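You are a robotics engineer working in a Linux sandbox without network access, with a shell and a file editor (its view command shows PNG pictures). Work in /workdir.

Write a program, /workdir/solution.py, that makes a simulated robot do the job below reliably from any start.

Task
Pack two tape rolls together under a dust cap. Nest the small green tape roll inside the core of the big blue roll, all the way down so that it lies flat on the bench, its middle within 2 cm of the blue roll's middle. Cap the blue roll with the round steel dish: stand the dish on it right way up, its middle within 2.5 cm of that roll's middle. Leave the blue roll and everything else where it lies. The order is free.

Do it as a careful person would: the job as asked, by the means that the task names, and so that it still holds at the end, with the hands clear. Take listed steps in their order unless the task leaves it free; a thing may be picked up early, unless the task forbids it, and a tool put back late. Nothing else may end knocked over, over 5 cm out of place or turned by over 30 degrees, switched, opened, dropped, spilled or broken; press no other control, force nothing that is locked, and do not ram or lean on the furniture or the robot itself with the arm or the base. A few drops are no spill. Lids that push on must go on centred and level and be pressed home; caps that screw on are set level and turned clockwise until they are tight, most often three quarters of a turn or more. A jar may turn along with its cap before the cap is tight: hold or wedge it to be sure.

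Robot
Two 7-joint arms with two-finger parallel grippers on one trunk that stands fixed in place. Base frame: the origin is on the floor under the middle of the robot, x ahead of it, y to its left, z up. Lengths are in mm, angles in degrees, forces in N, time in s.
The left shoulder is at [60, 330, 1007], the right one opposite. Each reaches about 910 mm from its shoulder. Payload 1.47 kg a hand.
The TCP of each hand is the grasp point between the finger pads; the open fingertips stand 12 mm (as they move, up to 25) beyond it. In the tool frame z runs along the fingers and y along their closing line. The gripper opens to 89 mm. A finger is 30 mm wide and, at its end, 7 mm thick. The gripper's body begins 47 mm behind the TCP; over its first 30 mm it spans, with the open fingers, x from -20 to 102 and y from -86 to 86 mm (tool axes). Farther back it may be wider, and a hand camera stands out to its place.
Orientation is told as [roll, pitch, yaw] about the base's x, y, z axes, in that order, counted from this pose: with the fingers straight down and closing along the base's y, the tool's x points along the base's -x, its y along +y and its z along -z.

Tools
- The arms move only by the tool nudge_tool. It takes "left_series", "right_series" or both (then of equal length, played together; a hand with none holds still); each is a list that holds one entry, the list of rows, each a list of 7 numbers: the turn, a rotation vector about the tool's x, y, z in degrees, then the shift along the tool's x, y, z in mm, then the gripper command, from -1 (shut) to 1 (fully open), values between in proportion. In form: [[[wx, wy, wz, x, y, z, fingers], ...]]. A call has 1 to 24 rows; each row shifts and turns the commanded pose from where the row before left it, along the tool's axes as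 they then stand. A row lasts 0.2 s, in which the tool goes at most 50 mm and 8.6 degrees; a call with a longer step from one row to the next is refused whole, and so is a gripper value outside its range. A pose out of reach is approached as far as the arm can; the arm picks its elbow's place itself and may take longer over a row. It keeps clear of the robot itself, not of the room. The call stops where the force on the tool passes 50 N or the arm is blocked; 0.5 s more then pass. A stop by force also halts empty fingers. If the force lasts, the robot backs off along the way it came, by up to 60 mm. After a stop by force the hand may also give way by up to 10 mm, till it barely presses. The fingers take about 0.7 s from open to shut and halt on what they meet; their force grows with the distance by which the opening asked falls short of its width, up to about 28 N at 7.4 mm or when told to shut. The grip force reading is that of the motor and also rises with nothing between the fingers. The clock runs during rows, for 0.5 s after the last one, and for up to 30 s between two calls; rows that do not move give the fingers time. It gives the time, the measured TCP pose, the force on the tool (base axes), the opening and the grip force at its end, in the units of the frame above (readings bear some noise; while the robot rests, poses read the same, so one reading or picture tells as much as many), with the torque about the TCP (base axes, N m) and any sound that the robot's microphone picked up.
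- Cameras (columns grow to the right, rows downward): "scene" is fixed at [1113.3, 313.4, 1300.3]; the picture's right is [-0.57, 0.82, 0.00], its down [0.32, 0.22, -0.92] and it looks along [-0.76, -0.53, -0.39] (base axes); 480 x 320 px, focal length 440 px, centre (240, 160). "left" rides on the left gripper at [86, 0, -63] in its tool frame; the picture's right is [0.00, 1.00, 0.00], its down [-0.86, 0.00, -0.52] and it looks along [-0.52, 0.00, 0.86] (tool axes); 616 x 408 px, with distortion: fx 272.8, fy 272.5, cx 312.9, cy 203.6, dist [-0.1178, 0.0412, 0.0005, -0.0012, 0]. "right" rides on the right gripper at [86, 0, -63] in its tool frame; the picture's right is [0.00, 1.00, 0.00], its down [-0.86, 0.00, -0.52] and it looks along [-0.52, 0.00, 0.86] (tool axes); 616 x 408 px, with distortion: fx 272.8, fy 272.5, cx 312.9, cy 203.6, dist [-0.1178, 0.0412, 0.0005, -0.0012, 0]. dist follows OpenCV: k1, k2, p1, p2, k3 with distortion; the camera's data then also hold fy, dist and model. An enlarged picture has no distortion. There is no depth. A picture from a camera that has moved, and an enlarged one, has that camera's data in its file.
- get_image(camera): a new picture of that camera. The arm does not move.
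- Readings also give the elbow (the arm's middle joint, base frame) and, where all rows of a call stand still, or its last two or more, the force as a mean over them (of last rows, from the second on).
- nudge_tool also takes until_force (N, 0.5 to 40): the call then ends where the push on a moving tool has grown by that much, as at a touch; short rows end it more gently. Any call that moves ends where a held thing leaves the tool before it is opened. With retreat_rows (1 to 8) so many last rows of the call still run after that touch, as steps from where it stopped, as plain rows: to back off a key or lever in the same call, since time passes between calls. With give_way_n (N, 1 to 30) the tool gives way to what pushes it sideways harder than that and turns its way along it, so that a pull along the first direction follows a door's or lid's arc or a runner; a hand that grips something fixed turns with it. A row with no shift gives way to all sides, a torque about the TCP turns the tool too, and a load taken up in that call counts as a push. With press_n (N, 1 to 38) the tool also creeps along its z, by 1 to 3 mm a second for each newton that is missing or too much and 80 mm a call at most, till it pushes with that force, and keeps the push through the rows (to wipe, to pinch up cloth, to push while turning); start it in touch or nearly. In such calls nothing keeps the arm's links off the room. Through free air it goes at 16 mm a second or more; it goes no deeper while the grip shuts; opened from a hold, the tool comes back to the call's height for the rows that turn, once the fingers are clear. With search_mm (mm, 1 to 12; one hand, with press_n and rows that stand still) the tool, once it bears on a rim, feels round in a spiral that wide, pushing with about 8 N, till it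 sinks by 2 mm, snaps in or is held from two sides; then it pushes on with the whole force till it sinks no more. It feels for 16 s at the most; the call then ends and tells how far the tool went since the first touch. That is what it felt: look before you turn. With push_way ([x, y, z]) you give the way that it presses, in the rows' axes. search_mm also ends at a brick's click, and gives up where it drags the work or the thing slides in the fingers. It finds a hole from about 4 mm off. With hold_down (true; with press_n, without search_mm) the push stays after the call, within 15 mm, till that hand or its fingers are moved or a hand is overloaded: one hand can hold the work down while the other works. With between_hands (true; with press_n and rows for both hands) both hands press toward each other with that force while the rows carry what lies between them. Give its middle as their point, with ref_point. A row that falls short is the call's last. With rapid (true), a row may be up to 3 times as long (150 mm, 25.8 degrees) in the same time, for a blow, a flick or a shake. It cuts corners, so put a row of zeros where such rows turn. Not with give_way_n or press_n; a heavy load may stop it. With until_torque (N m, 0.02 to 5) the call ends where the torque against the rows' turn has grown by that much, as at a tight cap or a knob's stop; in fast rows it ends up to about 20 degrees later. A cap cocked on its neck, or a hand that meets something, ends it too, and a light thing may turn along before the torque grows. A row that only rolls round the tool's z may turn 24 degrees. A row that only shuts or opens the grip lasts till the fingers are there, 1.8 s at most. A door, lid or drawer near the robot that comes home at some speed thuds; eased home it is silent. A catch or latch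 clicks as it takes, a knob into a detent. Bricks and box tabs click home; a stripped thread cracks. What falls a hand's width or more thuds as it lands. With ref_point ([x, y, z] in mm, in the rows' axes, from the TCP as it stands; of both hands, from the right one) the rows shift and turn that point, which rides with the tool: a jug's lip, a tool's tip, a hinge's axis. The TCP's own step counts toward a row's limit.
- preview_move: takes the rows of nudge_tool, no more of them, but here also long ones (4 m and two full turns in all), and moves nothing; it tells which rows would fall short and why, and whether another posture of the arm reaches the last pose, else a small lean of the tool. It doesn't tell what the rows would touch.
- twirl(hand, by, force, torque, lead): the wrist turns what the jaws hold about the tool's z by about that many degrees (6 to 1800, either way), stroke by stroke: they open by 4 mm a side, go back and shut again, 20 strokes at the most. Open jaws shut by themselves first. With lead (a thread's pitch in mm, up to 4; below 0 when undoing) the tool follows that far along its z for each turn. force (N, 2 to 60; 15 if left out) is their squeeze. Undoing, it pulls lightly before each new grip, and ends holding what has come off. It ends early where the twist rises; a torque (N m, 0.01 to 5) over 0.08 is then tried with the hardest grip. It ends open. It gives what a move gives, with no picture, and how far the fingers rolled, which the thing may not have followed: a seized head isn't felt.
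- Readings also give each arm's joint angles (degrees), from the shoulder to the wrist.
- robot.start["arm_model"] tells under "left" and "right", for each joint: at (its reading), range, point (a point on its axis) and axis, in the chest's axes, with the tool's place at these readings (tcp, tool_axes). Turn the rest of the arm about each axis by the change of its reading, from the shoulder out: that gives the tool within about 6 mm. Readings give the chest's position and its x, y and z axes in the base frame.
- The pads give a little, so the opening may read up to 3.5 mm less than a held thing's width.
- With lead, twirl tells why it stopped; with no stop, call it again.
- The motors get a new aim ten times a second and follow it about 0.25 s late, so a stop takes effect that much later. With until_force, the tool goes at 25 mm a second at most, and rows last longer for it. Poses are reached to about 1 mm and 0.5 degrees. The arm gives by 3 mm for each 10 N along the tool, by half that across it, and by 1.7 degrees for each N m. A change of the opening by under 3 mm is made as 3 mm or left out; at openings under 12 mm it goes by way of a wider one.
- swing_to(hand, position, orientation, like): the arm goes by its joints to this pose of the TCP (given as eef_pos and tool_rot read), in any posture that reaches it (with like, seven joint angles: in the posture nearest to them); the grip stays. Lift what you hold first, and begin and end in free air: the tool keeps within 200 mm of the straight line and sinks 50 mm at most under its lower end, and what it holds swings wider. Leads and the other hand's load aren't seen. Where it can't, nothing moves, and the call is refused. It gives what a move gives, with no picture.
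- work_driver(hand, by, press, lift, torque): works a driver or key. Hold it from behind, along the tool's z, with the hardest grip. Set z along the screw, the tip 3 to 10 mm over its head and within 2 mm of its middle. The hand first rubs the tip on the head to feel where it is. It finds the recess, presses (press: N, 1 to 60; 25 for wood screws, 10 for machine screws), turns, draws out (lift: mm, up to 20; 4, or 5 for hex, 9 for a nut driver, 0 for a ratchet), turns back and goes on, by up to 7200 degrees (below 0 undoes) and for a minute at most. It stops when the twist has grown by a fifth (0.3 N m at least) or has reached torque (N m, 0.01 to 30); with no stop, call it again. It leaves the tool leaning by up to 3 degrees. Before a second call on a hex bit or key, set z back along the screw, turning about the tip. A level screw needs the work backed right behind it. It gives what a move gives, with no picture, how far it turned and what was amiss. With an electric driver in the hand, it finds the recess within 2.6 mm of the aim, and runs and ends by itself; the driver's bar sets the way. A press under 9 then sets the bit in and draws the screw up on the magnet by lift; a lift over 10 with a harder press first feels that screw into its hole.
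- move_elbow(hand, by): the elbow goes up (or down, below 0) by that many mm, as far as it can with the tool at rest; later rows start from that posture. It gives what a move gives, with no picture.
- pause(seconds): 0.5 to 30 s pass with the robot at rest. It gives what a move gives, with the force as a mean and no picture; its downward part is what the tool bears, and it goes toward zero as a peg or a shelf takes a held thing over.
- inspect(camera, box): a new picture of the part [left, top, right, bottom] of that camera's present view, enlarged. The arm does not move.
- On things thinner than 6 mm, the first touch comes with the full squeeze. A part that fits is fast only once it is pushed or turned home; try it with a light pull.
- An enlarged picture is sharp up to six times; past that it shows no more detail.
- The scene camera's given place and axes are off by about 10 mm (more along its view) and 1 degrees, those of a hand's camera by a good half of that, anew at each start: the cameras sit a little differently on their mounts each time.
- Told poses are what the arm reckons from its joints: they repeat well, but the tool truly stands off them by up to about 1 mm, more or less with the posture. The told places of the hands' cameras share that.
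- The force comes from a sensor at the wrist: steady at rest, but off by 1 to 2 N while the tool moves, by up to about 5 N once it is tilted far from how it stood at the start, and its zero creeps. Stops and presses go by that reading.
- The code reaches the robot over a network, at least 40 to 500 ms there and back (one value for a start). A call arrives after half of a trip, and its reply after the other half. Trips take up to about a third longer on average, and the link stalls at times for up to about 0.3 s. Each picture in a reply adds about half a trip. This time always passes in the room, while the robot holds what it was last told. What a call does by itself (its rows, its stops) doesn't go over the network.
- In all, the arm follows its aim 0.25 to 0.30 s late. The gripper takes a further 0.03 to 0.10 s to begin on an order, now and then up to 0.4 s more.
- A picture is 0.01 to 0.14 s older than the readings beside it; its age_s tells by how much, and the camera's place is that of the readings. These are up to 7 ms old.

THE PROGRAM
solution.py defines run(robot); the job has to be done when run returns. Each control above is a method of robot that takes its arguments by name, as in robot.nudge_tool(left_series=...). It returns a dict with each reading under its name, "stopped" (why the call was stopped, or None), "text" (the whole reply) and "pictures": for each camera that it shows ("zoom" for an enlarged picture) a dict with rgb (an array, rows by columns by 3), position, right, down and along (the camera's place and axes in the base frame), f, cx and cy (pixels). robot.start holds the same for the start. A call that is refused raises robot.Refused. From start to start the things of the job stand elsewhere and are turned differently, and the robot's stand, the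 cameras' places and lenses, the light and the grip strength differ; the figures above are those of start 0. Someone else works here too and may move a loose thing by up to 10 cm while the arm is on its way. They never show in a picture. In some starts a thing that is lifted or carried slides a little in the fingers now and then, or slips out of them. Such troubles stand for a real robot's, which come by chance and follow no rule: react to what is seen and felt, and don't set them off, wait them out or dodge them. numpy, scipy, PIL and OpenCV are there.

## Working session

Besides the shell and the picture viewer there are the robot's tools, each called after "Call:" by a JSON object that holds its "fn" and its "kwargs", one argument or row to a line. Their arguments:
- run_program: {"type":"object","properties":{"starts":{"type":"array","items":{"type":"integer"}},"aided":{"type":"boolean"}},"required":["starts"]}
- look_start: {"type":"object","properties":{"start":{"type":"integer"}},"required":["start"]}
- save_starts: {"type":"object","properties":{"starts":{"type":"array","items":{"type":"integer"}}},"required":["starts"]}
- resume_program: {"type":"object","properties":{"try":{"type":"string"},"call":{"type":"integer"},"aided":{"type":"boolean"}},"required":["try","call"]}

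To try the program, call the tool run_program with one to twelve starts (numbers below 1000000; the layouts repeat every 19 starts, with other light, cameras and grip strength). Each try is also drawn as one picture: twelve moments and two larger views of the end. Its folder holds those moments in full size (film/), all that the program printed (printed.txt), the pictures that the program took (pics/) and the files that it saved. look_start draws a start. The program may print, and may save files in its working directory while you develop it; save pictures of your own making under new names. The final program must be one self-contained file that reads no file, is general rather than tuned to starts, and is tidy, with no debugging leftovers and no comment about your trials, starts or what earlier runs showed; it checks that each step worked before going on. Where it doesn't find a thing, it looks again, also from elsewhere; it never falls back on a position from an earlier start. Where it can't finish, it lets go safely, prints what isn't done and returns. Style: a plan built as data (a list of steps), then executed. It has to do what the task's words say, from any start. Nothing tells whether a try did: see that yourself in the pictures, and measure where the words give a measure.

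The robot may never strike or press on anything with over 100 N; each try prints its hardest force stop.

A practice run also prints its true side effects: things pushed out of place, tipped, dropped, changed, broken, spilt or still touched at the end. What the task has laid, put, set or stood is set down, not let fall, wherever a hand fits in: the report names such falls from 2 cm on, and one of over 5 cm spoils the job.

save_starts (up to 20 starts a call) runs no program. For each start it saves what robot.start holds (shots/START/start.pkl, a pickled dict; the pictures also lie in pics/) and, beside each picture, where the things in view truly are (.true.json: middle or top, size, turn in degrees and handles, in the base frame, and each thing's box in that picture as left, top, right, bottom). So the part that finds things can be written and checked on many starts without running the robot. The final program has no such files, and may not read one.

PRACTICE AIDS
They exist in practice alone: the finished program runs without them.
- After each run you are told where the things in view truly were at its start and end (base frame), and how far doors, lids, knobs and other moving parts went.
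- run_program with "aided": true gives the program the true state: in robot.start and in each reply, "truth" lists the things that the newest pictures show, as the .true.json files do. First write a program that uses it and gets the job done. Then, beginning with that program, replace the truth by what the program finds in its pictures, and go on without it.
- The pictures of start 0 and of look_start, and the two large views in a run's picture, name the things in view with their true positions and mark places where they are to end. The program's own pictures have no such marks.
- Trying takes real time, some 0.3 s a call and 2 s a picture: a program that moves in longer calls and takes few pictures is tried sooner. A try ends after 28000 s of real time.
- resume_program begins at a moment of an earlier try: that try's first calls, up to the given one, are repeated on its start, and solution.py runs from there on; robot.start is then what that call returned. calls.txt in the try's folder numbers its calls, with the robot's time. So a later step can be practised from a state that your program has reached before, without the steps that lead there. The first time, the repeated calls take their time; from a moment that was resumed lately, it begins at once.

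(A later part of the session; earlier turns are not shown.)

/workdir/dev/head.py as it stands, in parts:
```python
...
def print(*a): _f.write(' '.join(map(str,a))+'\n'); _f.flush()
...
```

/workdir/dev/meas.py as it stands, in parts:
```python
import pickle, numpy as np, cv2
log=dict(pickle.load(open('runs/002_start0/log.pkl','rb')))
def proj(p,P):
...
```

View /tmp/a.png

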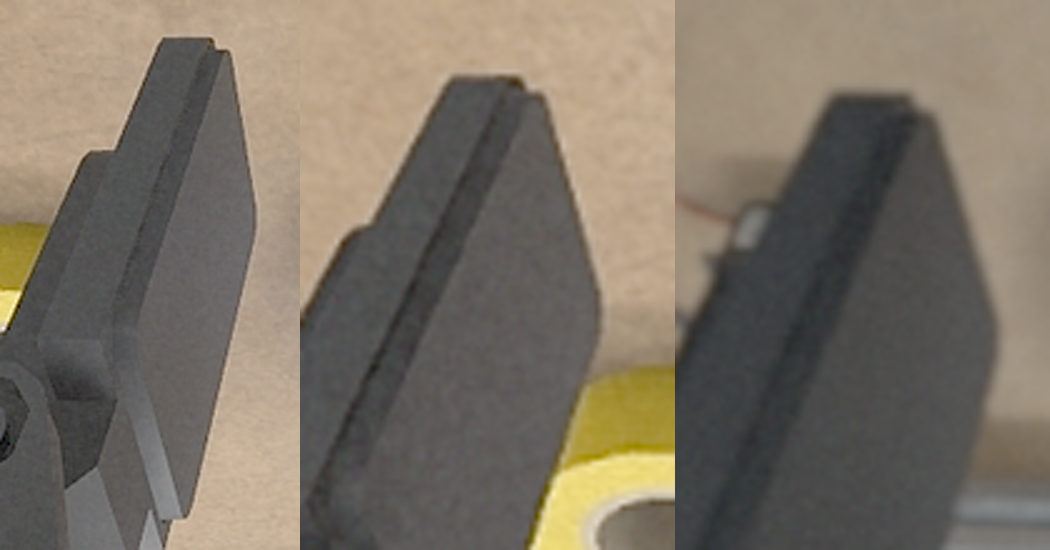

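```bash
cd /workdir; mkdir -p src; cat > src/a_head.py <<'E'
"""Nest the green tape roll in the blue one and cap the blue roll with the steel dish.

The program looks at the bench, writes a plan (a list of steps) for what is still
to do and executes it. Each step checks its own result; when one fails, the hand
lets go safely and a new plan is made from a fresh look.
Lengths are in mm, angles in degrees, forces in N.
"""
import itertools
import math
from dataclasses import dataclass, field

import cv2
import numpy as np
from scipy.ndimage import map_coordinates, maximum_filter
from scipy.optimize import least_squares
from scipy.spatial.transform import Rotation

UP = np.array([0.0, 0.0, 1.0])
TOOL_DOWN = np.diag([-1.0, 1.0, -1.0])
HANDS = ("left", "right")


@dataclass(frozen=True)
class Kind:
    """The shape and colour of a round thing; core is the radius where its colour ends inside."""
    name: str
    colour: str
    radius: float
    height: float
    core: float = 0.0


GREEN = Kind("green roll", "green", 31.0, 19.0, 20.4)
BLUE = Kind("blue roll", "blue", 56.0, 25.0, 41.1)
DISH = Kind("dish", "steel", 75.0, 41.5)

FULL_OPENING = 88.8
FINGER_HALF_WIDTH = 15.0
FINGER_THICKNESS = 7.0


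# ---------------------------------------------------------------- geometry

def norm(vector):
    return float(np.linalg.norm(vector))


def unit(vector):
    return np.asarray(vector, float) / norm(vector)


def turn(axis, degrees):
    return Rotation.from_euler(axis, degrees, degrees=True).as_matrix()


def upright_to(axis):
    """The smallest rotation that takes the vertical to the given axis."""
    return Rotation.align_vectors([axis], [UP])[0].as_matrix()


def circle(count):
    angles = np.linspace(0.0, 2.0 * math.pi, count, endpoint=False)
    return np.column_stack([np.cos(angles), np.sin(angles)])


DIRECTIONS = circle(72)


def tip_reach(opening):
    """How far the fingertips stand beyond the TCP; they swing forward on their links as they close."""
    link, open_offset = 55.0, 35.5
    offset = open_offset - (FULL_OPENING - opening) / 2.0
    return 12.0 + math.sqrt(link ** 2 - offset ** 2) - math.sqrt(link ** 2 - open_offset ** 2)


@dataclass
class Pose:
    position: np.ndarray
    axes: np.ndarray

    def to_base(self, points):
        return np.asarray(points) @ self.axes.T + self.position

    def from_base(self, points):
        return (np.asarray(points) - self.position) @ self.axes

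    def shifted(self, shift):
        return Pose(self.position + shift, self.axes)


@dataclass
class Thing:
    """A round thing somewhere: the middle of its top face and its axis."""
    kind: Kind
    top: np.ndarray
    axis: np.ndarray = field(default_factory=UP.copy)
    support: float = 0.0

    @property
    def foot(self):
        return self.top - self.kind.height * self.axis

    @property
    def middle(self):
        return self.top - self.kind.height / 2.0 * self.axis

    @property
    def tilt(self):
        return math.degrees(math.acos(min(1.0, self.axis[2])))

    def ring(self, radius, depth=0.0):
        first = unit(np.cross(self.axis, (0.0, 1.0, 0.0) if abs(self.axis[1]) < 0.9 else (1.0, 0.0, 0.0)))
        return self.top - depth * self.axis + radius * DIRECTIONS @ np.array([first, np.cross(self.axis, first)])

    def offset_from(self, other):
        return norm((self.middle - other.middle)[:2])
E
cat > src/b_vision.py <<'E'


# ---------------------------------------------------------------- vision

BENCH_HUE = np.array([0.29, -0.35])


class View:
    """One picture, its camera, and the colour edges in it.

    Image points are kept as ideal pixels: undistorted and counted from the picture's centre.
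    """

    def __init__(self, picture, camera_shift=0.0):
        self.position = np.asarray(picture["position"], float) + camera_shift
        self.axes = np.array([picture["right"], picture["down"], picture["along"]], float).T
        self.focal = float(picture["f"])
        self.matrix = np.array([[self.focal, 0.0, picture["cx"] - 0.5],
                                [0.0, picture.get("fy", self.focal), picture["cy"] - 0.5],
                                [0.0, 0.0, 1.0]])
        self.distortion = np.asarray(picture.get("dist", np.zeros(5)), float)
        rgb = self._balanced(cv2.GaussianBlur(picture["rgb"].astype(np.float32), (0, 0), 0.8))
        red, green, blue = rgb.transpose(2, 0, 1)
        total = red + green + blue + 30.0
        self.brightness = total / 3.0 - 10.0
        self.warmth = (red - blue) / total
        self.warm = (self.warmth > 0.05) & (red > green)
        self.scores = {
            "green": (green - np.maximum(red, blue)) / total - 0.03,
            "blue": (blue - np.maximum(red, green)) / total - 0.04,
            "steel": 0.08 - np.abs(self.warmth),
        }
        self._edges = {}

    @staticmethod
    def _balanced(rgb):
        """Takes out the colour cast, going by the wood of the bench."""
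        logs = np.log(rgb[::4, ::4].reshape(-1, 3) + 4.0)
        hue = logs[:, [0, 2]] - logs[:, [1]]
        wood = (np.abs(hue - BENCH_HUE).max(axis=1) < 0.2) & (logs[:, 1] > math.log(45.0))
        if wood.sum() < 300:
            return rgb
        red, blue = np.exp(BENCH_HUE - np.median(hue[wood], axis=0))
        return rgb * np.array([red, 1.0, blue], np.float32)

    def project(self, points):
        local = (points - self.position) @ self.axes
        return self.focal * local[..., :2] / np.maximum(local[..., 2:], 1.0)

    def to_pixels(self, ideal):
        x, y = ideal[..., 0] / self.focal, ideal[..., 1] / self.focal
        k1, k2, p1, p2, k3 = self.distortion
        r2 = x * x + y * y
        radial = 1.0 + r2 * (k1 + r2 * (k2 + r2 * k3))
        bent = np.stack([x * radial + 2.0 * p1 * x * y + p2 * (r2 + 2.0 * x * x),
                         y * radial + 2.0 * p2 * x * y + p1 * (r2 + 2.0 * y * y)], axis=-1)
        return bent * np.diag(self.matrix)[:2] + self.matrix[:2, 2]

    def to_ideal(self, pixels):
        if not len(pixels):
            return np.zeros((0, 2))
        points = np.asarray(pixels, float).reshape(-1, 1, 2)
        return self.focal * cv2.undistortPoints(points, self.matrix, self.distortion)[:, 0]

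    def rays(self, ideal):
        return np.column_stack([ideal / self.focal, np.ones(len(ideal))]) @ self.axes.T

    def on_plane(self, ideal, height):
        rays = self.rays(ideal)
        return self.position + rays * ((height - self.position[2]) / np.minimum(rays[:, 2:], -1e-3))

    @staticmethod
    def sample(image, pixels, outside=0.0):
        return map_coordinates(image.astype(np.float32), [pixels[..., 1], pixels[..., 0]], order=1, cval=outside)

    def edges(self, colour):
        """Points and outward normals where that colour borders on wood or cardboard."""
        if colour not in self._edges:
            score = self.scores[colour]
            crossings = []
            for step, first, second in (((1, 0), score[:, :-1], score[:, 1:]), ((0, 1), score[:-1], score[1:])):
                rows, columns = np.nonzero(first * second < 0.0)
                share = first[rows, columns] / (first[rows, columns] - second[rows, columns])
                crossings.append(np.column_stack([columns, rows]) + share[:, None] * step)
            pixels = np.vstack(crossings)
            smooth = cv2.GaussianBlur(score, (0, 0), 1.0)
            normals = -np.column_stack([self.sample(np.gradient(smooth, axis=a), pixels) for a in (1, 0)])
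            normals /= np.linalg.norm(normals, axis=1, keepdims=True) + 1e-9
            inside, outside = pixels - 2.5 * normals, pixels + 2.5 * normals
            keep = ((self.sample(score, inside) > 0.03) & (self.sample(score, outside) < -0.02)
                    & (self.sample(self.warm, outside) > 0.5))
            points = self.to_ideal(pixels[keep])
            self._edges[colour] = points, self.to_ideal(pixels[keep] + normals[keep]) - points
        return self._edges[colour]


def outside_of(outline, points):
    """Signed distance of points from a convex outline, and the index of the direction it is taken in."""
    gaps = points @ DIRECTIONS.T - (outline @ DIRECTIONS.T).max(axis=0)
    return gaps.max(axis=1), gaps.argmax(axis=1)


def edge_gaps(view, thing, points):
    """Signed distance of points from the thing's coloured region, with the side of it that they are nearest to.

    Sides 0 to 71 go round the outline, sides 72 to 143 round the core.
    """
    kind = thing.kind
    outline = thing.ring(kind.radius)
    if not kind.core:
        return outside_of(view.project(outline), points)
    gap, side = outside_of(view.project(np.vstack([outline, thing.ring(kind.radius, kind.height)])), points)
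    facing = (view.position - thing.top) @ thing.axis > 0.0
    core_gap, core_side = outside_of(view.project(thing.ring(kind.core, 0.0 if facing else kind.height)), points)
    at_core = -core_gap > gap
    return np.where(at_core, -core_gap, gap), np.where(at_core, core_side + len(DIRECTIONS), side)


def matching_edges(view, thing, gate):
    """The edge points within the gate (pixels) of the thing's contours that face the right way."""
    points, normals = view.edges(thing.kind.colour)
    gaps, sides = edge_gaps(view, thing, points)
    expected = np.vstack([DIRECTIONS, -DIRECTIONS])[sides]
    near = (np.abs(gaps) < gate) & ((expected * normals).sum(axis=1) > 0.75 * np.linalg.norm(normals, axis=1))
    return points[near], sides[near]


def fit_thing(view, seed, may_tilt=False, gates=(9.0, 4.0, 2.0)):
    """Moves the seed until its contours lie on the picture's edges; gates are in mm at the thing."""
    kind, frame = seed.kind, upright_to(seed.axis)
    per_mm = view.focal / norm(seed.top - view.position)

    def posed(values):
        axis = frame @ unit([*values[4:] / kind.radius, 1.0]) if may_tilt else seed.axis
        return Thing(kind, seed.top + values[:3], axis)

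    def misfit(values, points):
        blur = values[3]
        return np.append(edge_gaps(view, posed(values), points)[0] - blur, blur * (1.0 if kind.core else 30.0))

    values = np.zeros(6 if may_tilt else 4)
    for gate in gates:
        points = matching_edges(view, posed(values), max(gate * per_mm, 2.0))[0]
        if len(points) < 12:
            return posed(values)
        points = points[::len(points) // 300 + 1]
        values = least_squares(misfit, values, args=(points,), loss="cauchy", max_nfev=25,
                               f_scale=max(gate * per_mm / 3.0, 0.7)).x
    thing = posed(values)
    if thing.axis[2] < 0.0 and kind.core:
        thing = Thing(kind, thing.foot, -thing.axis)
    sides = matching_edges(view, thing, max(1.2 * per_mm, 1.5))[1]
    thing.support = len(np.unique(sides // 2)) / (len(DIRECTIONS) / (1.0 if kind.core else 2.0))
    return thing


def level_seeds(view, kind, top_height, count=3, cell=3.0):
    """Likely places of a level thing whose top is at that height: its edges vote for its middle."""
    points, normals = view.edges(kind.colour)
    along = normals @ [[0.0, 1.0], [-1.0, 0.0]]
    spots = view.on_plane(points, top_height)[:, :2]
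    outward = (view.on_plane(points + along, top_height)[:, :2] - spots) @ [[0.0, 1.0], [-1.0, 0.0]]
    outward *= np.sign(((view.on_plane(points + normals, top_height)[:, :2] - spots) * outward).sum(axis=1))[:, None]
    length = np.linalg.norm(outward, axis=1)
    outward /= length[:, None] + 1e-9
    votes = np.vstack([spots - kind.radius * outward] + [spots + kind.core * outward] * bool(kind.core))
    weights = np.resize(np.minimum(length, 4.0), len(votes))
    limits = (np.arange(150.0, 1000.0, cell), np.arange(-1000.0, 1000.0, cell))
    tally = cv2.GaussianBlur(np.histogram2d(*votes.T, bins=limits, weights=weights)[0], (0, 0), 0.05 * kind.radius / cell + 0.7)
    peaks = np.argwhere((tally == maximum_filter(tally, 9)) & (tally > 0.3 * tally.max()))
    peaks = sorted(peaks, key=lambda peak: -tally[tuple(peak)])[:count]
    return [Thing(kind, np.array([limits[0][i] + cell / 2.0, limits[1][j] + cell / 2.0, top_height])) for i, j in peaks]


def fingertip_contour(opening):
    """Point pairs along the fingertips' contours as the hand's camera sees them (tool frame), dark side first."""
    half, tip = FINGER_HALF_WIDTH, tip_reach(opening)
    pad, back = opening / 2.0, opening / 2.0 + FINGER_THICKNESS
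    strokes = (((half, back, tip - 15.0), (half, back, tip - 1.0), (0.0, 1.0, 0.0), 10),
               ((half, back - 0.7, tip), (half, pad + 2.5, tip), (0.0, 0.0, 1.0), 8),
               ((half - 3.0, pad, tip), (3.0 - half, pad, tip), (0.0, -1.0, 0.0), 12),
               ((-half, pad, tip - 3.0), (-half, pad, tip - 22.0), (0.0, -1.0, 0.0), 8))
    points = np.vstack([np.linspace(first, last, count) for first, last, _, count in strokes])
    outward = np.vstack([np.tile(way, (count, 1)) for _, _, way, count in strokes])
    pairs = np.stack([points - 0.7 * outward, points + 0.7 * outward])
    return np.concatenate([pairs, pairs * (1.0, -1.0, 1.0)], axis=1)


def camera_mount_error(shots):
    """How far a hand's camera sits off its told place (tool frame), from where its fingertips show.

    Each shot is a view, the tool's pose and the opening.
    """
    best = np.zeros(3)
    for span, step in ((13.5, 1.5), (1.5, 0.25)):
        offsets = best + np.array(list(itertools.product(np.arange(-span, span + step / 2.0, step), repeat=3)))
        contrast = np.zeros(len(offsets))
        for view, tool, opening in shots:
            contour = fingertip_contour(opening)[:, None] - offsets[None, :, None]
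            darkness = 1.0 / (1.0 + (view.brightness / 70.0) ** 2)
            inner, outer = view.sample(darkness, view.to_pixels(view.project(tool.to_base(contour))))
            contrast += np.sqrt(np.maximum(inner - outer, 0.0) + 0.02).sum(axis=1)
        best = offsets[contrast.argmax()]
    return best
E
cat > dev/data.py <<'E'
import pickle, json, glob, sys, time, numpy as np
exec(open('/workdir/src/a_head.py').read()+open('/workdir/src/b_vision.py').read())
def toolpose(r,h): return Pose(np.array(r[h+'_eef_pos']),Rotation.from_euler('xyz',r[h+'_tool_rot'],degrees=True).as_matrix()@TOOL_DOWN)
def start_truth(i):
    th=[]
    for c in ['scene','left','right']: th+=json.load(open(f'/workdir/shots/{i}/pics/000_{c}.true.json'))['things']
    return pick(th)
def pick(th):
    out={}
    for t in th:
        if t['name']=='parts dish': out[DISH]=np.array(t['centre'])
        if t['name']=='masking tape': out[BLUE]=np.array(t['centre'])
    tp=[t for t in th if t['name']=='insulating tape']
    if tp: out[GREEN]=np.array(max(tp,key=lambda t:(t['yaw']!=-90,t['centre'][1]))['centre'])
    return out
E
cat > dev/ev1.py <<'E'
exec(open('/workdir/dev/data.py').read())
ids=sorted(int(p.split('/')[-1]) for p in glob.glob('/workdir/shots/*'))
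np.set_printoptions(suppress=True,precision=1,linewidth=200)
for i in ids[:20]:
    s=pickle.load(open(f'/workdir/shots/{i}/start.pkl','rb')); T=start_truth(i)
    for c in ('left','right'):
        t0=time.time(); tp=toolpose(s,c); d=camera_mount_error([(View(s['pictures'][c]),tp,s[c+'_opening'])])
        v=View(s['pictures'][c],tp.axes@d); o=f'{i:2d}{c[0]} d={d} '
        for k in (GREEN,BLUE,DISH):
            fs=sorted([fit_thing(v,x) for x in level_seeds(v,k,860+k.height)],key=lambda t:-t.support)
            good=[f for f in fs if norm((f.middle-T[k])[:2])<30]; bad=[f for f in fs if norm((f.middle-T[k])[:2])>=30]
            o+='| '+(f'{good[0].support:.2f} {(good[0].middle-T[k]).round().astype(int)}' if good else '-')+(f' x{bad[0].support:.2f} ' if bad and bad[0].support>.25 else ' ')
        print(o)
print(time.time()-t0)
E
python3 dev/ev1.py
```

```text
 0l d=[-0.5  0.8  8.8] | 1.00 [ 8 -5  0] | 0.99 [ 6 -1  4] | 0.83 [-2 -1  3] 
 0r d=[ 1.8 -2.2 -6. ] | 1.00 [ 3 -2 -4] | 1.00 [ 3 -2 -2] | 0.56 [ 10   6 -11] x0.42 
 1l d=[-0.2  4.5  4.2] | 0.97 [ 6 -6 -5] | 1.00 [ 2  0 -2] | 0.67 [ 3  0 -3] x0.47 
 1r d=[ 0.8 -1.2  7.8] | 0.97 [ 7  0 -5] | 1.00 [ 2  0 -1] | 0.33 [ 0 -2 -1] x0.39 
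 2l d=[ 0.5 -5.8 -8.8] | 0.99 [ 0 -3 -8] | 0.57 [ 1 -4 -5] | 0.69 [ 5 -1 -1] 
 2r d=[-1.2 -0.8 -4.2] | 1.00 [ 5  1 -4] | 1.00 [3 1 0] | 0.78 [ 2  2 -2] 
 3l d=[-5.   0.5  7. ] | - x0.32 | 0.97 [ 1  0 -2] | 0.81 [ 3  1 -6] 
 3r d=[-4.5  3.  14.2] | 0.81 [ 6  1 -4] | 1.00 [1 1 0] | 0.56 [ 2  1 -2] 
 4l d=[-1.5 -2.5 -8.5] | - | 1.00 [ 3  2 -6] | 0.78 [ 0  4 -1] 
 4r d=[6.5 7.  2.5] | 1.00 [ 4  2 -3] | 1.00 [2 2 3] | - x0.31 
 5l d=[-0.2  4.2  8.2] | 0.97 [ 6 -5 -6] | 1.00 [ 2  1 -3] | 0.86 [-1  0 -4] 
 5r d=[ 3.8 -2.  -1.2] | 0.93 [ 5  7 -4] | 0.42 [-2  1  3] | - x0.50 
 6l d=[-7.8 -2.2  8. ] | 0.97 [ 6 -8 -2] | 0.94 [ 1 -3  2] | 0.53 [ 6 -1 -6] x0.28 
 6r d=[-2.8 -4.   0.8] | 0.43 [-4  5 -4] | - | - x0.44 
 7l d=[ 1.   3.2 -5.8] | 0.99 [ 1 -4 -9] | 0.85 [ 0  0 -5] | 0.78 [ 0  2 -4] 
 7r d=[ 1.8 -1.2  7.8] | 1.00 [ 1 -2 -4] | 1.00 [ 2  1 -6] | 0.42 [-2  2 -6] x0.39 
 8l d=[-4.  -0.2  9. ] | 0.97 [ 4 -9 -4] | 1.00 [ 1 -1  1] | 0.83 [ 2 -2 -2] 
 8r d=[ 1.2 -1.8  8.2] | 0.96 [ 9 -1 -2] | 1.00 [6 0 2] | - x0.33 
 9l d=[ 8.2  1.  -4.8] | 0.78 [12 -4 -8] | 1.00 [ 3  1 -1] | 0.67 [ 2  1 -5] x0.44 
 9r d=[-3.2  0.5  1. ] | 0.39 [ 2  6 -5] | - | - x0.47 
10l d=[ 5.2 -2.8 -9.2] | 1.00 [ 6 -4 -6] | 0.93 [ 1  0 -1] | 0.78 [ 2  0 -4] 
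10r d=[ 8.5  4.2 -6.5] | 1.00 [ 3 -1 -7] | 0.96 [ 0 -1 -3] | 0.64 [ 4  3 -9] 
11l d=[-4.  -4.8  6.2] | 1.00 [ 3 -4 -5] | 0.89 [ 2  0 -2] | 0.75 [ 1  0 -3] 
11r d=[-4.   5.2  2.2] | 1.00 [ 0 -2 -5] | 0.32 [ 15   6 -19] | 0.56 [  3   3 -11] x0.33 
12l d=[-3.8 -3.   7. ] | 1.00 [-1 -3 -6] | 0.92 [-1  1 -3] | 0.86 [3 0 0] 
12r d=[-1.2 -7.2  7. ] | 1.00 [ 2  0 -3] | 1.00 [-1  0  0] | - x0.53 
13l d=[ 3.5 -8.5  5. ] | 0.97 [  7  -8 -10] | 0.92 [ 1  0 -3] | 0.36 [ 4  1 -4] x0.39 
13r d=[ 4.  -7.   7.8] | 1.00 [ 2  1 -3] | 1.00 [ 0  2 -1] | 0.58 [ 1  8 -4] 
14l d=[2.  0.5 2.2] | 0.81 [ 14 -15 -18] | 1.00 [ 0  1 -4] | 0.44 [ 3  5 -8] x0.44 
14r d=[-2.2 -0.8 -1.8] | - | - | - x0.36 
15l d=[ 0.8 -6.5  7. ] | 1.00 [  4  -3 -14] | 0.68 [ 2  1 -9] | 0.56 [ 1  3 -2] 
15r d=[-8.5  2.5 12.2] | 1.00 [ 3  1 -3] | 1.00 [ 2  1 -1] | 0.39 [-1  2  0] x0.44 
16l d=[ 6.5  6.8 -5. ] | 1.00 [ 5 -2 -8] | 0.68 [ 6  0 -6] | 0.58 [ 2  4 -1] 
16r d=[-2.   3.8  4.2] | 1.00 [ 3  0 -4] | 1.00 [ 2 -1 -2] | 0.31 [3 0 1] 
17l d=[-6.  -4.5  6.5] | 0.99 [  9  -7 -10] | 0.56 [ 6 -2 -7] | - x0.28 
17r d=[10.5  2.5 -5.2] | 0.82 [12  9 -9] x0.26 | 0.58 [ 9  6 -6] | - x0.50 
18l d=[ 3.   0.5 -1.8] | 0.86 [  5 -12  -7] | 1.00 [ 1 -2 -4] | 0.78 [ 3 -2 -8] 
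18r d=[-1.2  4.8  2. ] | 0.28 [15  4 -9] | - | - x0.56 
19l d=[1.8 0.5 5.8] | 0.99 [-4 -2 -1] | 1.00 [-4 -4  0] | 1.00 [ 1 -3 -2] 
19r d=[ 4.  -4.2 -2.5] | 1.00 [ 2 -1 -5] | 1.00 [ 3 -1 -4] | 0.75 [ 5  2 -7] x0.33 
0.2494065761566162
```

```bash
cd /workdir; cat > dev/ev2.py <<'E'
exec(open('/workdir/dev/data.py').read())
tiles=[]
for i,c in ((1,'right'),(13,'left'),(14,'left'),(17,'left'),(15,'left'),(8,'right'),(6,'left'),(12,'right'),(18,'right'),(5,'right'),(7,'right'),(16,'left')):
    s=pickle.load(open(f'/workdir/shots/{i}/start.pkl','rb')); T=start_truth(i)
    tp=toolpose(s,c); d=camera_mount_error([(View(s['pictures'][c]),tp,s[c+'_opening'])])
    v=View(s['pictures'][c],tp.axes@d)
    fs=sorted([fit_thing(v,x) for x in level_seeds(v,DISH,860+DISH.height)],key=lambda t:-t.support)
    cen=T[DISH]+[0,0,21]
    if (i,c) in ((12,'right'),(18,'right'),(5,'right')): cen=fs[0].top
    u,w=v.to_pixels(v.project(cen)); M=np.array([[2.4,0,150-2.4*u],[0,2.4,130-2.4*w]])
    im=cv2.warpAffine(s['pictures'][c]['rgb'],M,(300,260)); wm=cv2.warpAffine(np.clip(128+v.warmth*600,0,255).astype('uint8'),M,(300,260))
    wm=np.dstack([wm]*3)
    for p in v.to_pixels(v.edges('steel')[0]): cv2.circle(wm,tuple((M@[*p,1]).round().astype(int)),0,(255,0,0),-1)
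    tiles.append(np.hstack([im,wm]))
cv2.imwrite('/tmp/a.png',np.vstack([np.hstack(tiles[k:k+3]) for k in range(0,12,3)])[...,::-1])
E
python3 dev/ev2.py
```

```text
(no output)
```

View /tmp/a.png

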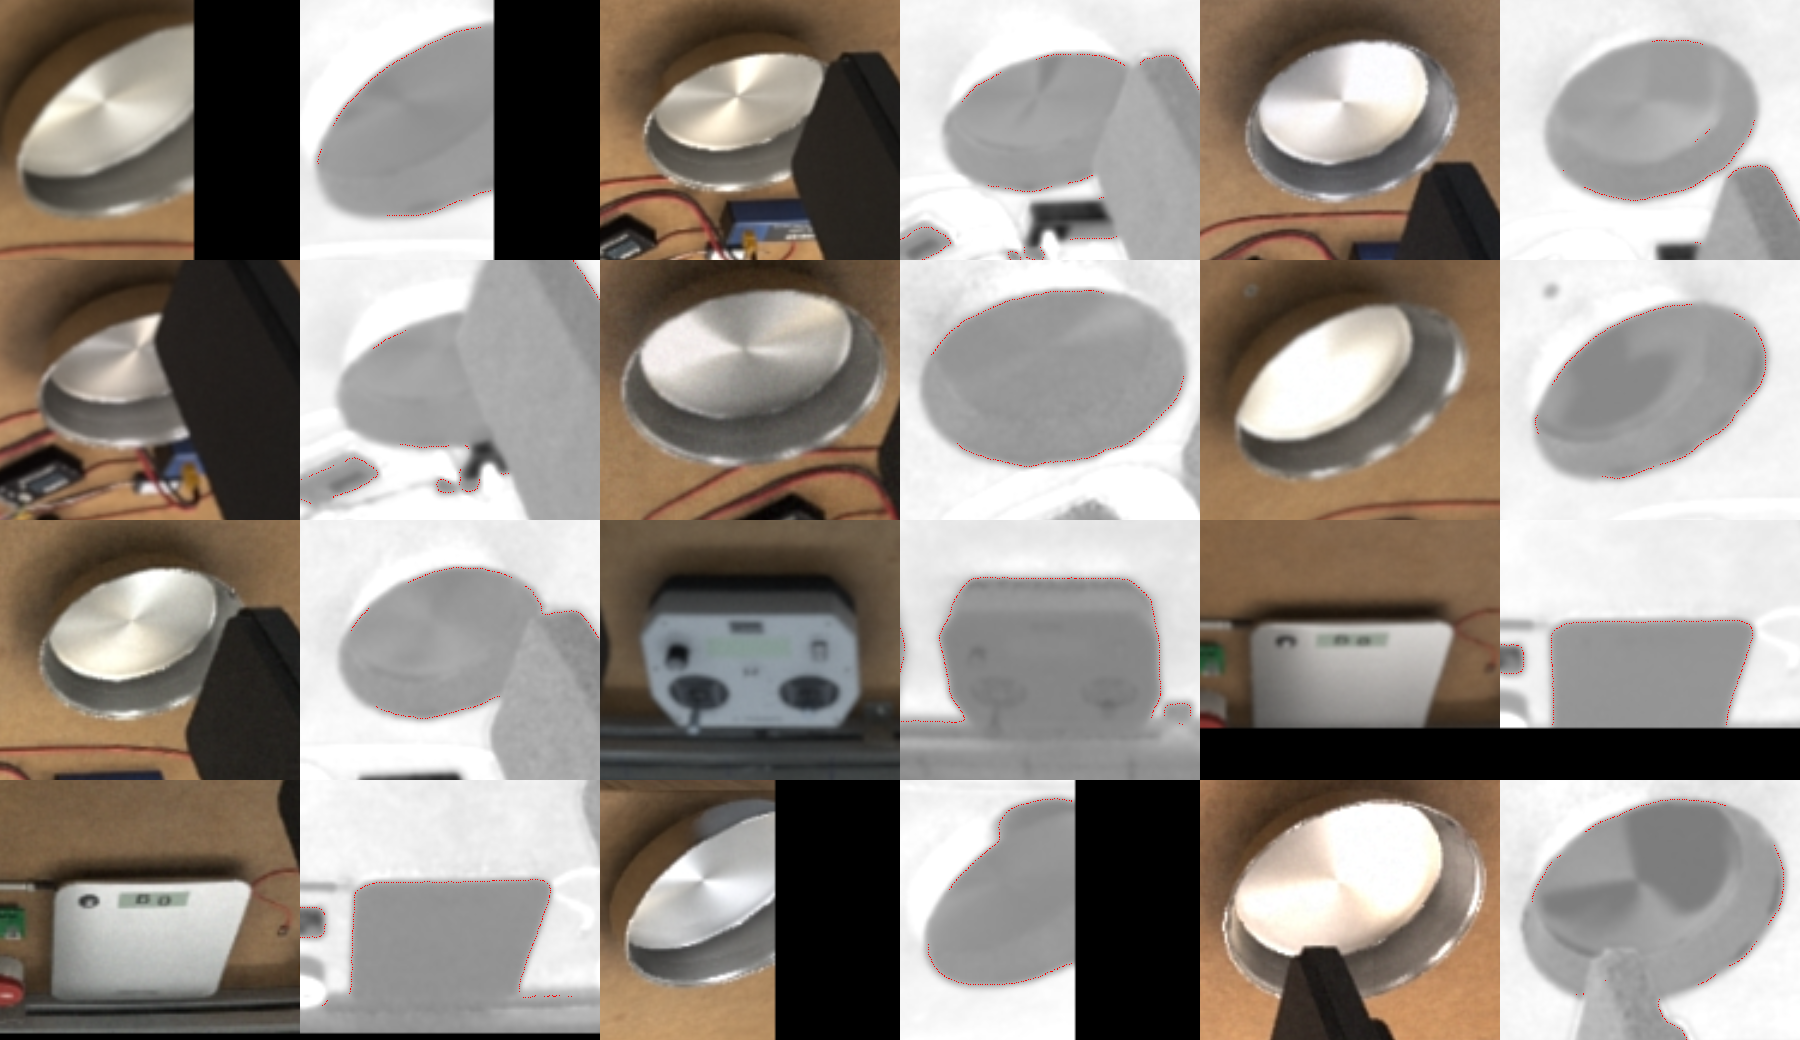

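```bash
cd /workdir; python3 - <<'E'
s=open('src/b_vision.py').read()
s=s.replace('"steel": 0.08 - np.abs(self.warmth),','"steel": 0.09 - np.abs(self.warmth - 0.03),')
s=s.replace("def matching_edges(view, thing, gate):","def matching_edges(view, thing, gate, agreement=0.75):")
s=s.replace("> 0.75 * np.linalg.norm","> agreement * np.linalg.norm")
s=s.replace("""    sides = matching_edges(view, thing, max(1.2 * per_mm, 1.5))[1]
""","""    sides = matching_edges(view, thing, max(0.8 * per_mm, 0.8) + abs(values[3]), agreement=0.98)[1]
""")
open('src/b_vision.py','w').write(s)
E
python3 dev/ev1.py | sed -e 's/d=\[[^]]*\]//' | tr -s ' ' | paste - -
cat > dev/ev3.py <<'E'
exec(open('/workdir/dev/data.py').read())
np.set_printoptions(suppress=True,precision=1,linewidth=200)
for run in sys.argv[1:]:
    log=pickle.load(open(run+'/log.pkl','rb')); cal={}
    for name,r,last in log:
        h=list(r['pictures'])[0]; tp=toolpose(last,h)
        if h not in cal: cal[h]=camera_mount_error([(View(r['pictures'][h]),tp,last[h+'_opening'])]); print(run,h,cal[h])
        v=View(r['pictures'][h],tp.axes@cal[h]); o=f'{name:9s}'
        for t in r['truth']:
            k={'parts dish':DISH,'masking tape':BLUE,'insulating tape':GREEN}.get(t['name'])
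            if k is None: continue
            c=np.array(t['centre']); 
            if norm((c-tp.position)[:2])>110: continue
            f=fit_thing(v,Thing(k,c+UP*k.height/2+[3,2,1]),may_tilt=True); g=fit_thing(v,Thing(k,c+UP*k.height/2+[3,2,1]))
            if f.support>.2: o+=f"| {k.colour[0]} {f.support:.2f} {(f.middle-c)} tilt {f.tilt:.0f}/{t['tilt']} lvl {g.support:.2f} {(g.middle-c)}"
        print(o.replace('  ',' '))
E
python3 dev/ev3.py runs/003_start0 runs/005_start13
```

```text
 0l | 1.00 [ 8 -5 0] | 0.96 [ 6 -1 4] | - 	 0r | 1.00 [ 3 -2 -4] | 1.00 [ 3 -2 -2] | 0.81 [-1 -5 -2] 
 1l | 0.96 [ 6 -6 -5] | 1.00 [ 2 0 -2] | 0.97 [ 0 -2 1] 	 1r | 0.96 [ 7 0 -5] | 1.00 [ 2 0 -1] | 0.00 [ 15 25 -19] 
 2l | 0.97 [ 0 -3 -8] | 0.56 [ 1 -4 -5] | 0.75 [-1 -2 4] 	 2r | 0.99 [ 5 1 -4] | 0.99 [3 1 0] | 1.00 [ 18 23 -17] 
 3l | - x0.26 | 0.97 [ 1 0 -2] | 1.00 [-4 -1 2] 	 3r | 0.81 [ 6 1 -4] | 1.00 [1 1 0] | 0.72 [-3 -5 3] 
 4l | - | 1.00 [ 3 2 -6] | 0.86 [-3 1 4] 	 4r | 1.00 [ 4 2 -3] | 1.00 [2 2 3] | - x0.28 
 5l | 0.97 [ 6 -5 -6] | 1.00 [ 2 1 -3] | 0.86 [-6 0 1] 	 5r | 0.92 [ 5 7 -4] | 0.42 [-2 1 3] | - 
 6l | 0.97 [ 6 -8 -2] | 0.93 [ 1 -3 2] | 0.78 [-3 -5 3] 	 6r | 0.43 [-4 5 -4] | - | - 
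 7l | 0.99 [ 1 -4 -9] | 0.83 [ 0 0 -5] | 0.86 [-5 -1 3] 	 7r | 1.00 [ 1 -2 -4] | 0.99 [ 2 1 -6] | 0.50 [ -8 -10 3] x0.31 
 8l | 0.96 [ 4 -9 -4] | 1.00 [ 1 -1 1] | 1.00 [-2 -2 4] 	 8r | 0.94 [ 9 -1 -2] | 1.00 [6 0 2] | - 
 9l | 0.78 [12 -4 -8] | 1.00 [ 3 1 -1] | 0.83 [-5 2 2] 	 9r | 0.39 [ 2 6 -5] | - | - x0.28 
10l | 1.00 [ 6 -4 -6] | 0.92 [ 1 0 -1] | 1.00 [-4 1 3] 	10r | 1.00 [ 3 -1 -7] | 0.94 [ 0 -1 -3] | 0.94 [ 0 -5 -3] 
11l | 1.00 [ 3 -4 -5] | 0.89 [ 2 0 -2] | 0.86 [-3 2 3] 	11r | 1.00 [ 0 -2 -5] | 0.24 [ 15 6 -19] | 0.64 [-2 -2 -5] x0.28 
12l | 0.99 [-1 -3 -6] | 0.92 [-1 1 -3] | 0.81 [ 2 -2 3] 	12r | 1.00 [ 2 0 -3] | 0.99 [-1 0 0] | - 
13l | 0.97 [ 7 -8 -10] | 0.90 [ 1 0 -3] | 0.50 [-5 -2 3] 	13r | 1.00 [ 2 1 -3] | 1.00 [ 0 2 -1] | - x0.61 
14l | 0.81 [ 14 -15 -18] | 1.00 [ 0 1 -4] | 1.00 [-5 0 2] 	14r | - | - | - x0.33 
15l | 1.00 [ 4 -3 -14] | 0.60 [ 2 1 -9] | 0.72 [-4 1 2] 	15r | 1.00 [ 3 1 -3] | 1.00 [ 2 1 -1] | 0.00 [ 17 24 -16] 
16l | 1.00 [ 5 -2 -8] | 0.67 [ 6 0 -6] | 0.86 [-2 1 4] 	16r | 1.00 [ 3 0 -4] | 1.00 [ 2 -1 -2] | 0.53 [ 16 18 -11] 
17l | 0.99 [ 9 -7 -10] | 0.56 [ 6 -2 -7] | 0.44 [-10 -1 3] 	17r | 0.81 [12 9 -9] | 0.57 [ 9 6 -6] | - x0.31 
18l | 0.86 [ 5 -12 -7] | 1.00 [ 1 -2 -4] | 0.89 [-6 -3 0] 	18r | 0.19 [15 4 -9] | - | - x0.28 
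19l | 0.99 [-4 -2 -1] | 1.00 [-4 -4 0] | 1.00 [-3 -2 4] 	19r | 1.00 [ 2 -1 -5] | 1.00 [ 3 -1 -4] | 0.67 [-5 -8 2] 
0.19693589210510254	
runs/003_start0 right [ 1.5 -1.8 -6.2]
hover  | g 0.99 [ 1.1 -0.7 -1.9] tilt 1/0 lvl 0.99 [ 1.1 -0.6 -1.7]
near   | g 0.99 [ 1.3 -0.4 -1.7] tilt 1/0 lvl 1.00 [ 1.3 -0.3 -1.7]
down   | g 0.96 [ 1.2 -0.1 -1.5] tilt 1/0 lvl 0.94 [ 1.1 -0.1 -1.4]
gripped | g 0.81 [ 1.  0.5 -1.4] tilt 1/0 lvl 0.81 [ 1.  0.5 -1.3]
lifted  | g 0.74 [ 1.4 -0. -2.2] tilt 0/1 lvl 0.74 [ 1.4 -0. -2.2]
carried | g 0.79 [ 0.3 0.7 -2.2] tilt 1/0 lvl 0.79 [ 0.3 0.7 -2.1]| b 0.69 [ 0.7 -0.2 -2. ] tilt 1/0 lvl 0.68 [ 0.7 -0.2 -2. ]
aligned | g 0.69 [ 1.  0.6 -1.7] tilt 0/0 lvl 0.69 [ 1.1 0.6 -1.7]| b 0.71 [ 1. -0.3 -1.3] tilt 1/0 lvl 0.71 [ 1. -0.2 -1.3]
lowered | g 0.74 [ 4.7 -0.3 -4.8] tilt 4/0 lvl 0.74 [ 3.6 -0.1 -4.1]| b 0.76 [ 1.2 -0.1 -1.5] tilt 0/0 lvl 0.76 [ 1.2 -0.1 -1.4]
nested  | g 0.79 [ 0.9 -0.3 0.5] tilt 2/0 lvl 0.82 [-0.2 0.1 2. ]| b 1.00 [ 1.1 -0.5 -0.8] tilt 0/0 lvl 1.00 [ 1.1 -0.5 -0.9]
dhover  | s 0.94 [-1.1 -1.6 -1.3] tilt 0/0 lvl 0.94 [-0.9 -1.6 -1.5]
dnear  | s 0.92 [ 0.3 -1.2 -1.7] tilt 0/0 lvl 0.92 [ 0.3 -1.2 -1.8]
dgripped | s 0.78 [ 0.1 -1.4 -2.2] tilt 3/3 lvl 0.44 [ 4.7 0.5 -5.7]
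dlifted | s 0.33 [-13.2 -6.3  8.7] tilt 15/14 lvl 0.14 [ 1.3 -0.9 2.5]
dcarried | s 0.53 [-19.7 -2.8 19.6] tilt 17/15 lvl 0.17 [ 0.4 -1.3 -0.4]
dlowered | s 0.61 [-1.5 -0.9 -1. ] tilt 15/15 lvl 0.17 [ 0.8 -2.3 0.9]
capped  | s 0.86 [-1.2 -0.8 -1.4] tilt 1/0 lvl 0.86 [-0.9 -0.9 -2. ]
runs/005_start13 left [ 2.5 -6.   7. ]
d    | s 0.89 [-0.9 1.1 -3.9] tilt 0/0 lvl 0.89 [-0.9 1. -3.9]
d16_14  | s 0.64 [ 0.3 1.7 -3.9] tilt 4/4 lvl 0.33 [ 8.6 4.7 -7.7]
d20_14  | s 0.61 [-0.  1.3 -4.1] tilt 0/0 lvl 0.64 [ 0.2 1.4 -4.2]
d24_14  | s 0.64 [ 0.2 1.5 -4.4] tilt 4/4 lvl 0.22 [-2.9 1.8 -8.1]
d28_14  | s 0.47 [ 0.3 1.2 -3.6] tilt 8/8 lvl 0.25 [33.2 21.4 -4.5]
d20_4  | s 0.67 [ 1.  1.9 -3.9] tilt 0/0 lvl 0.61 [ 0.6 1.5 -3.6]
d20_20  | s 0.64 [ 0.8 1.9 -3.7] tilt 1/2 lvl 0.36 [-0.4 0.3 -1.3]
d22_10  | s 0.64 [ 0.9 2. -3.9] tilt 1/1 lvl 0.64 [ 1.6 2.5 -4.2]
```

```bash
cd /workdir; sed -i "s/for i,c in ((1,'right').*/for i,c in ((0,'left'),(1,'right'),(2,'right'),(15,'right'),(13,'right'),(16,'right')):/; s/if (i,c) in ((12,'right'),(18,'right'),(5,'right'))/print(i,[(f.top.round(),round(f.support,2)) for f in fs],T[DISH],[x.top for x in level_seeds(v,DISH,860+DISH.height)])\n    if (i,c) in ((13,'right'),)/; s/range(0,12,3)/range(0,6,3)/" dev/ev2.py; python3 dev/ev2.py | sed 's/array//g; s/np.float64//g' | tr -s ' '
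```

```text
0 [(([775., 359., 909.]), 0.19), (([677., 57., 851.]), 0.0)] [630. 59. 881.] [([631.5, 57.5, 901.5]), ([787.5, 366.5, 901.5])]
1 [(([ 672., -103., 926.]), 0.25), (([530., 320., 882.]), 0.0)] [515. 295. 881.] [([514.5, 294.5, 901.5]), ([ 700.5, -104.5, 901.5])]
2 [(([643., 307., 885.]), 1.0)] [625. 284. 881.] [([625.5, 285.5, 901.5])]
15 [(([ 727., -198., 912.]), 0.25), (([1020., 249., 840.]), 0.25), (([611., 181., 886.]), 0.0)] [594. 157. 881.] [([592.5, 159.5, 901.5]), ([ 742.5, -197.5, 901.5]), ([889.5, 144.5, 901.5])]
13 [(([667., 369., 882.]), 0.61), (([ 756., -146., 918.]), 0.28), (([ 457., 31., 1052.]), 0.17)] [645. 335. 881.] [([640.5, 336.5, 901.5]), ([ 784.5, -149.5, 901.5]), ([688.5, 147.5, 901.5])]
16 [(([552., 251., 890.]), 0.53), (([ 715., -160., 916.]), 0.25)] [536. 233. 881.] [([541.5, 234.5, 901.5]), ([ 739.5, -155.5, 901.5])]
```

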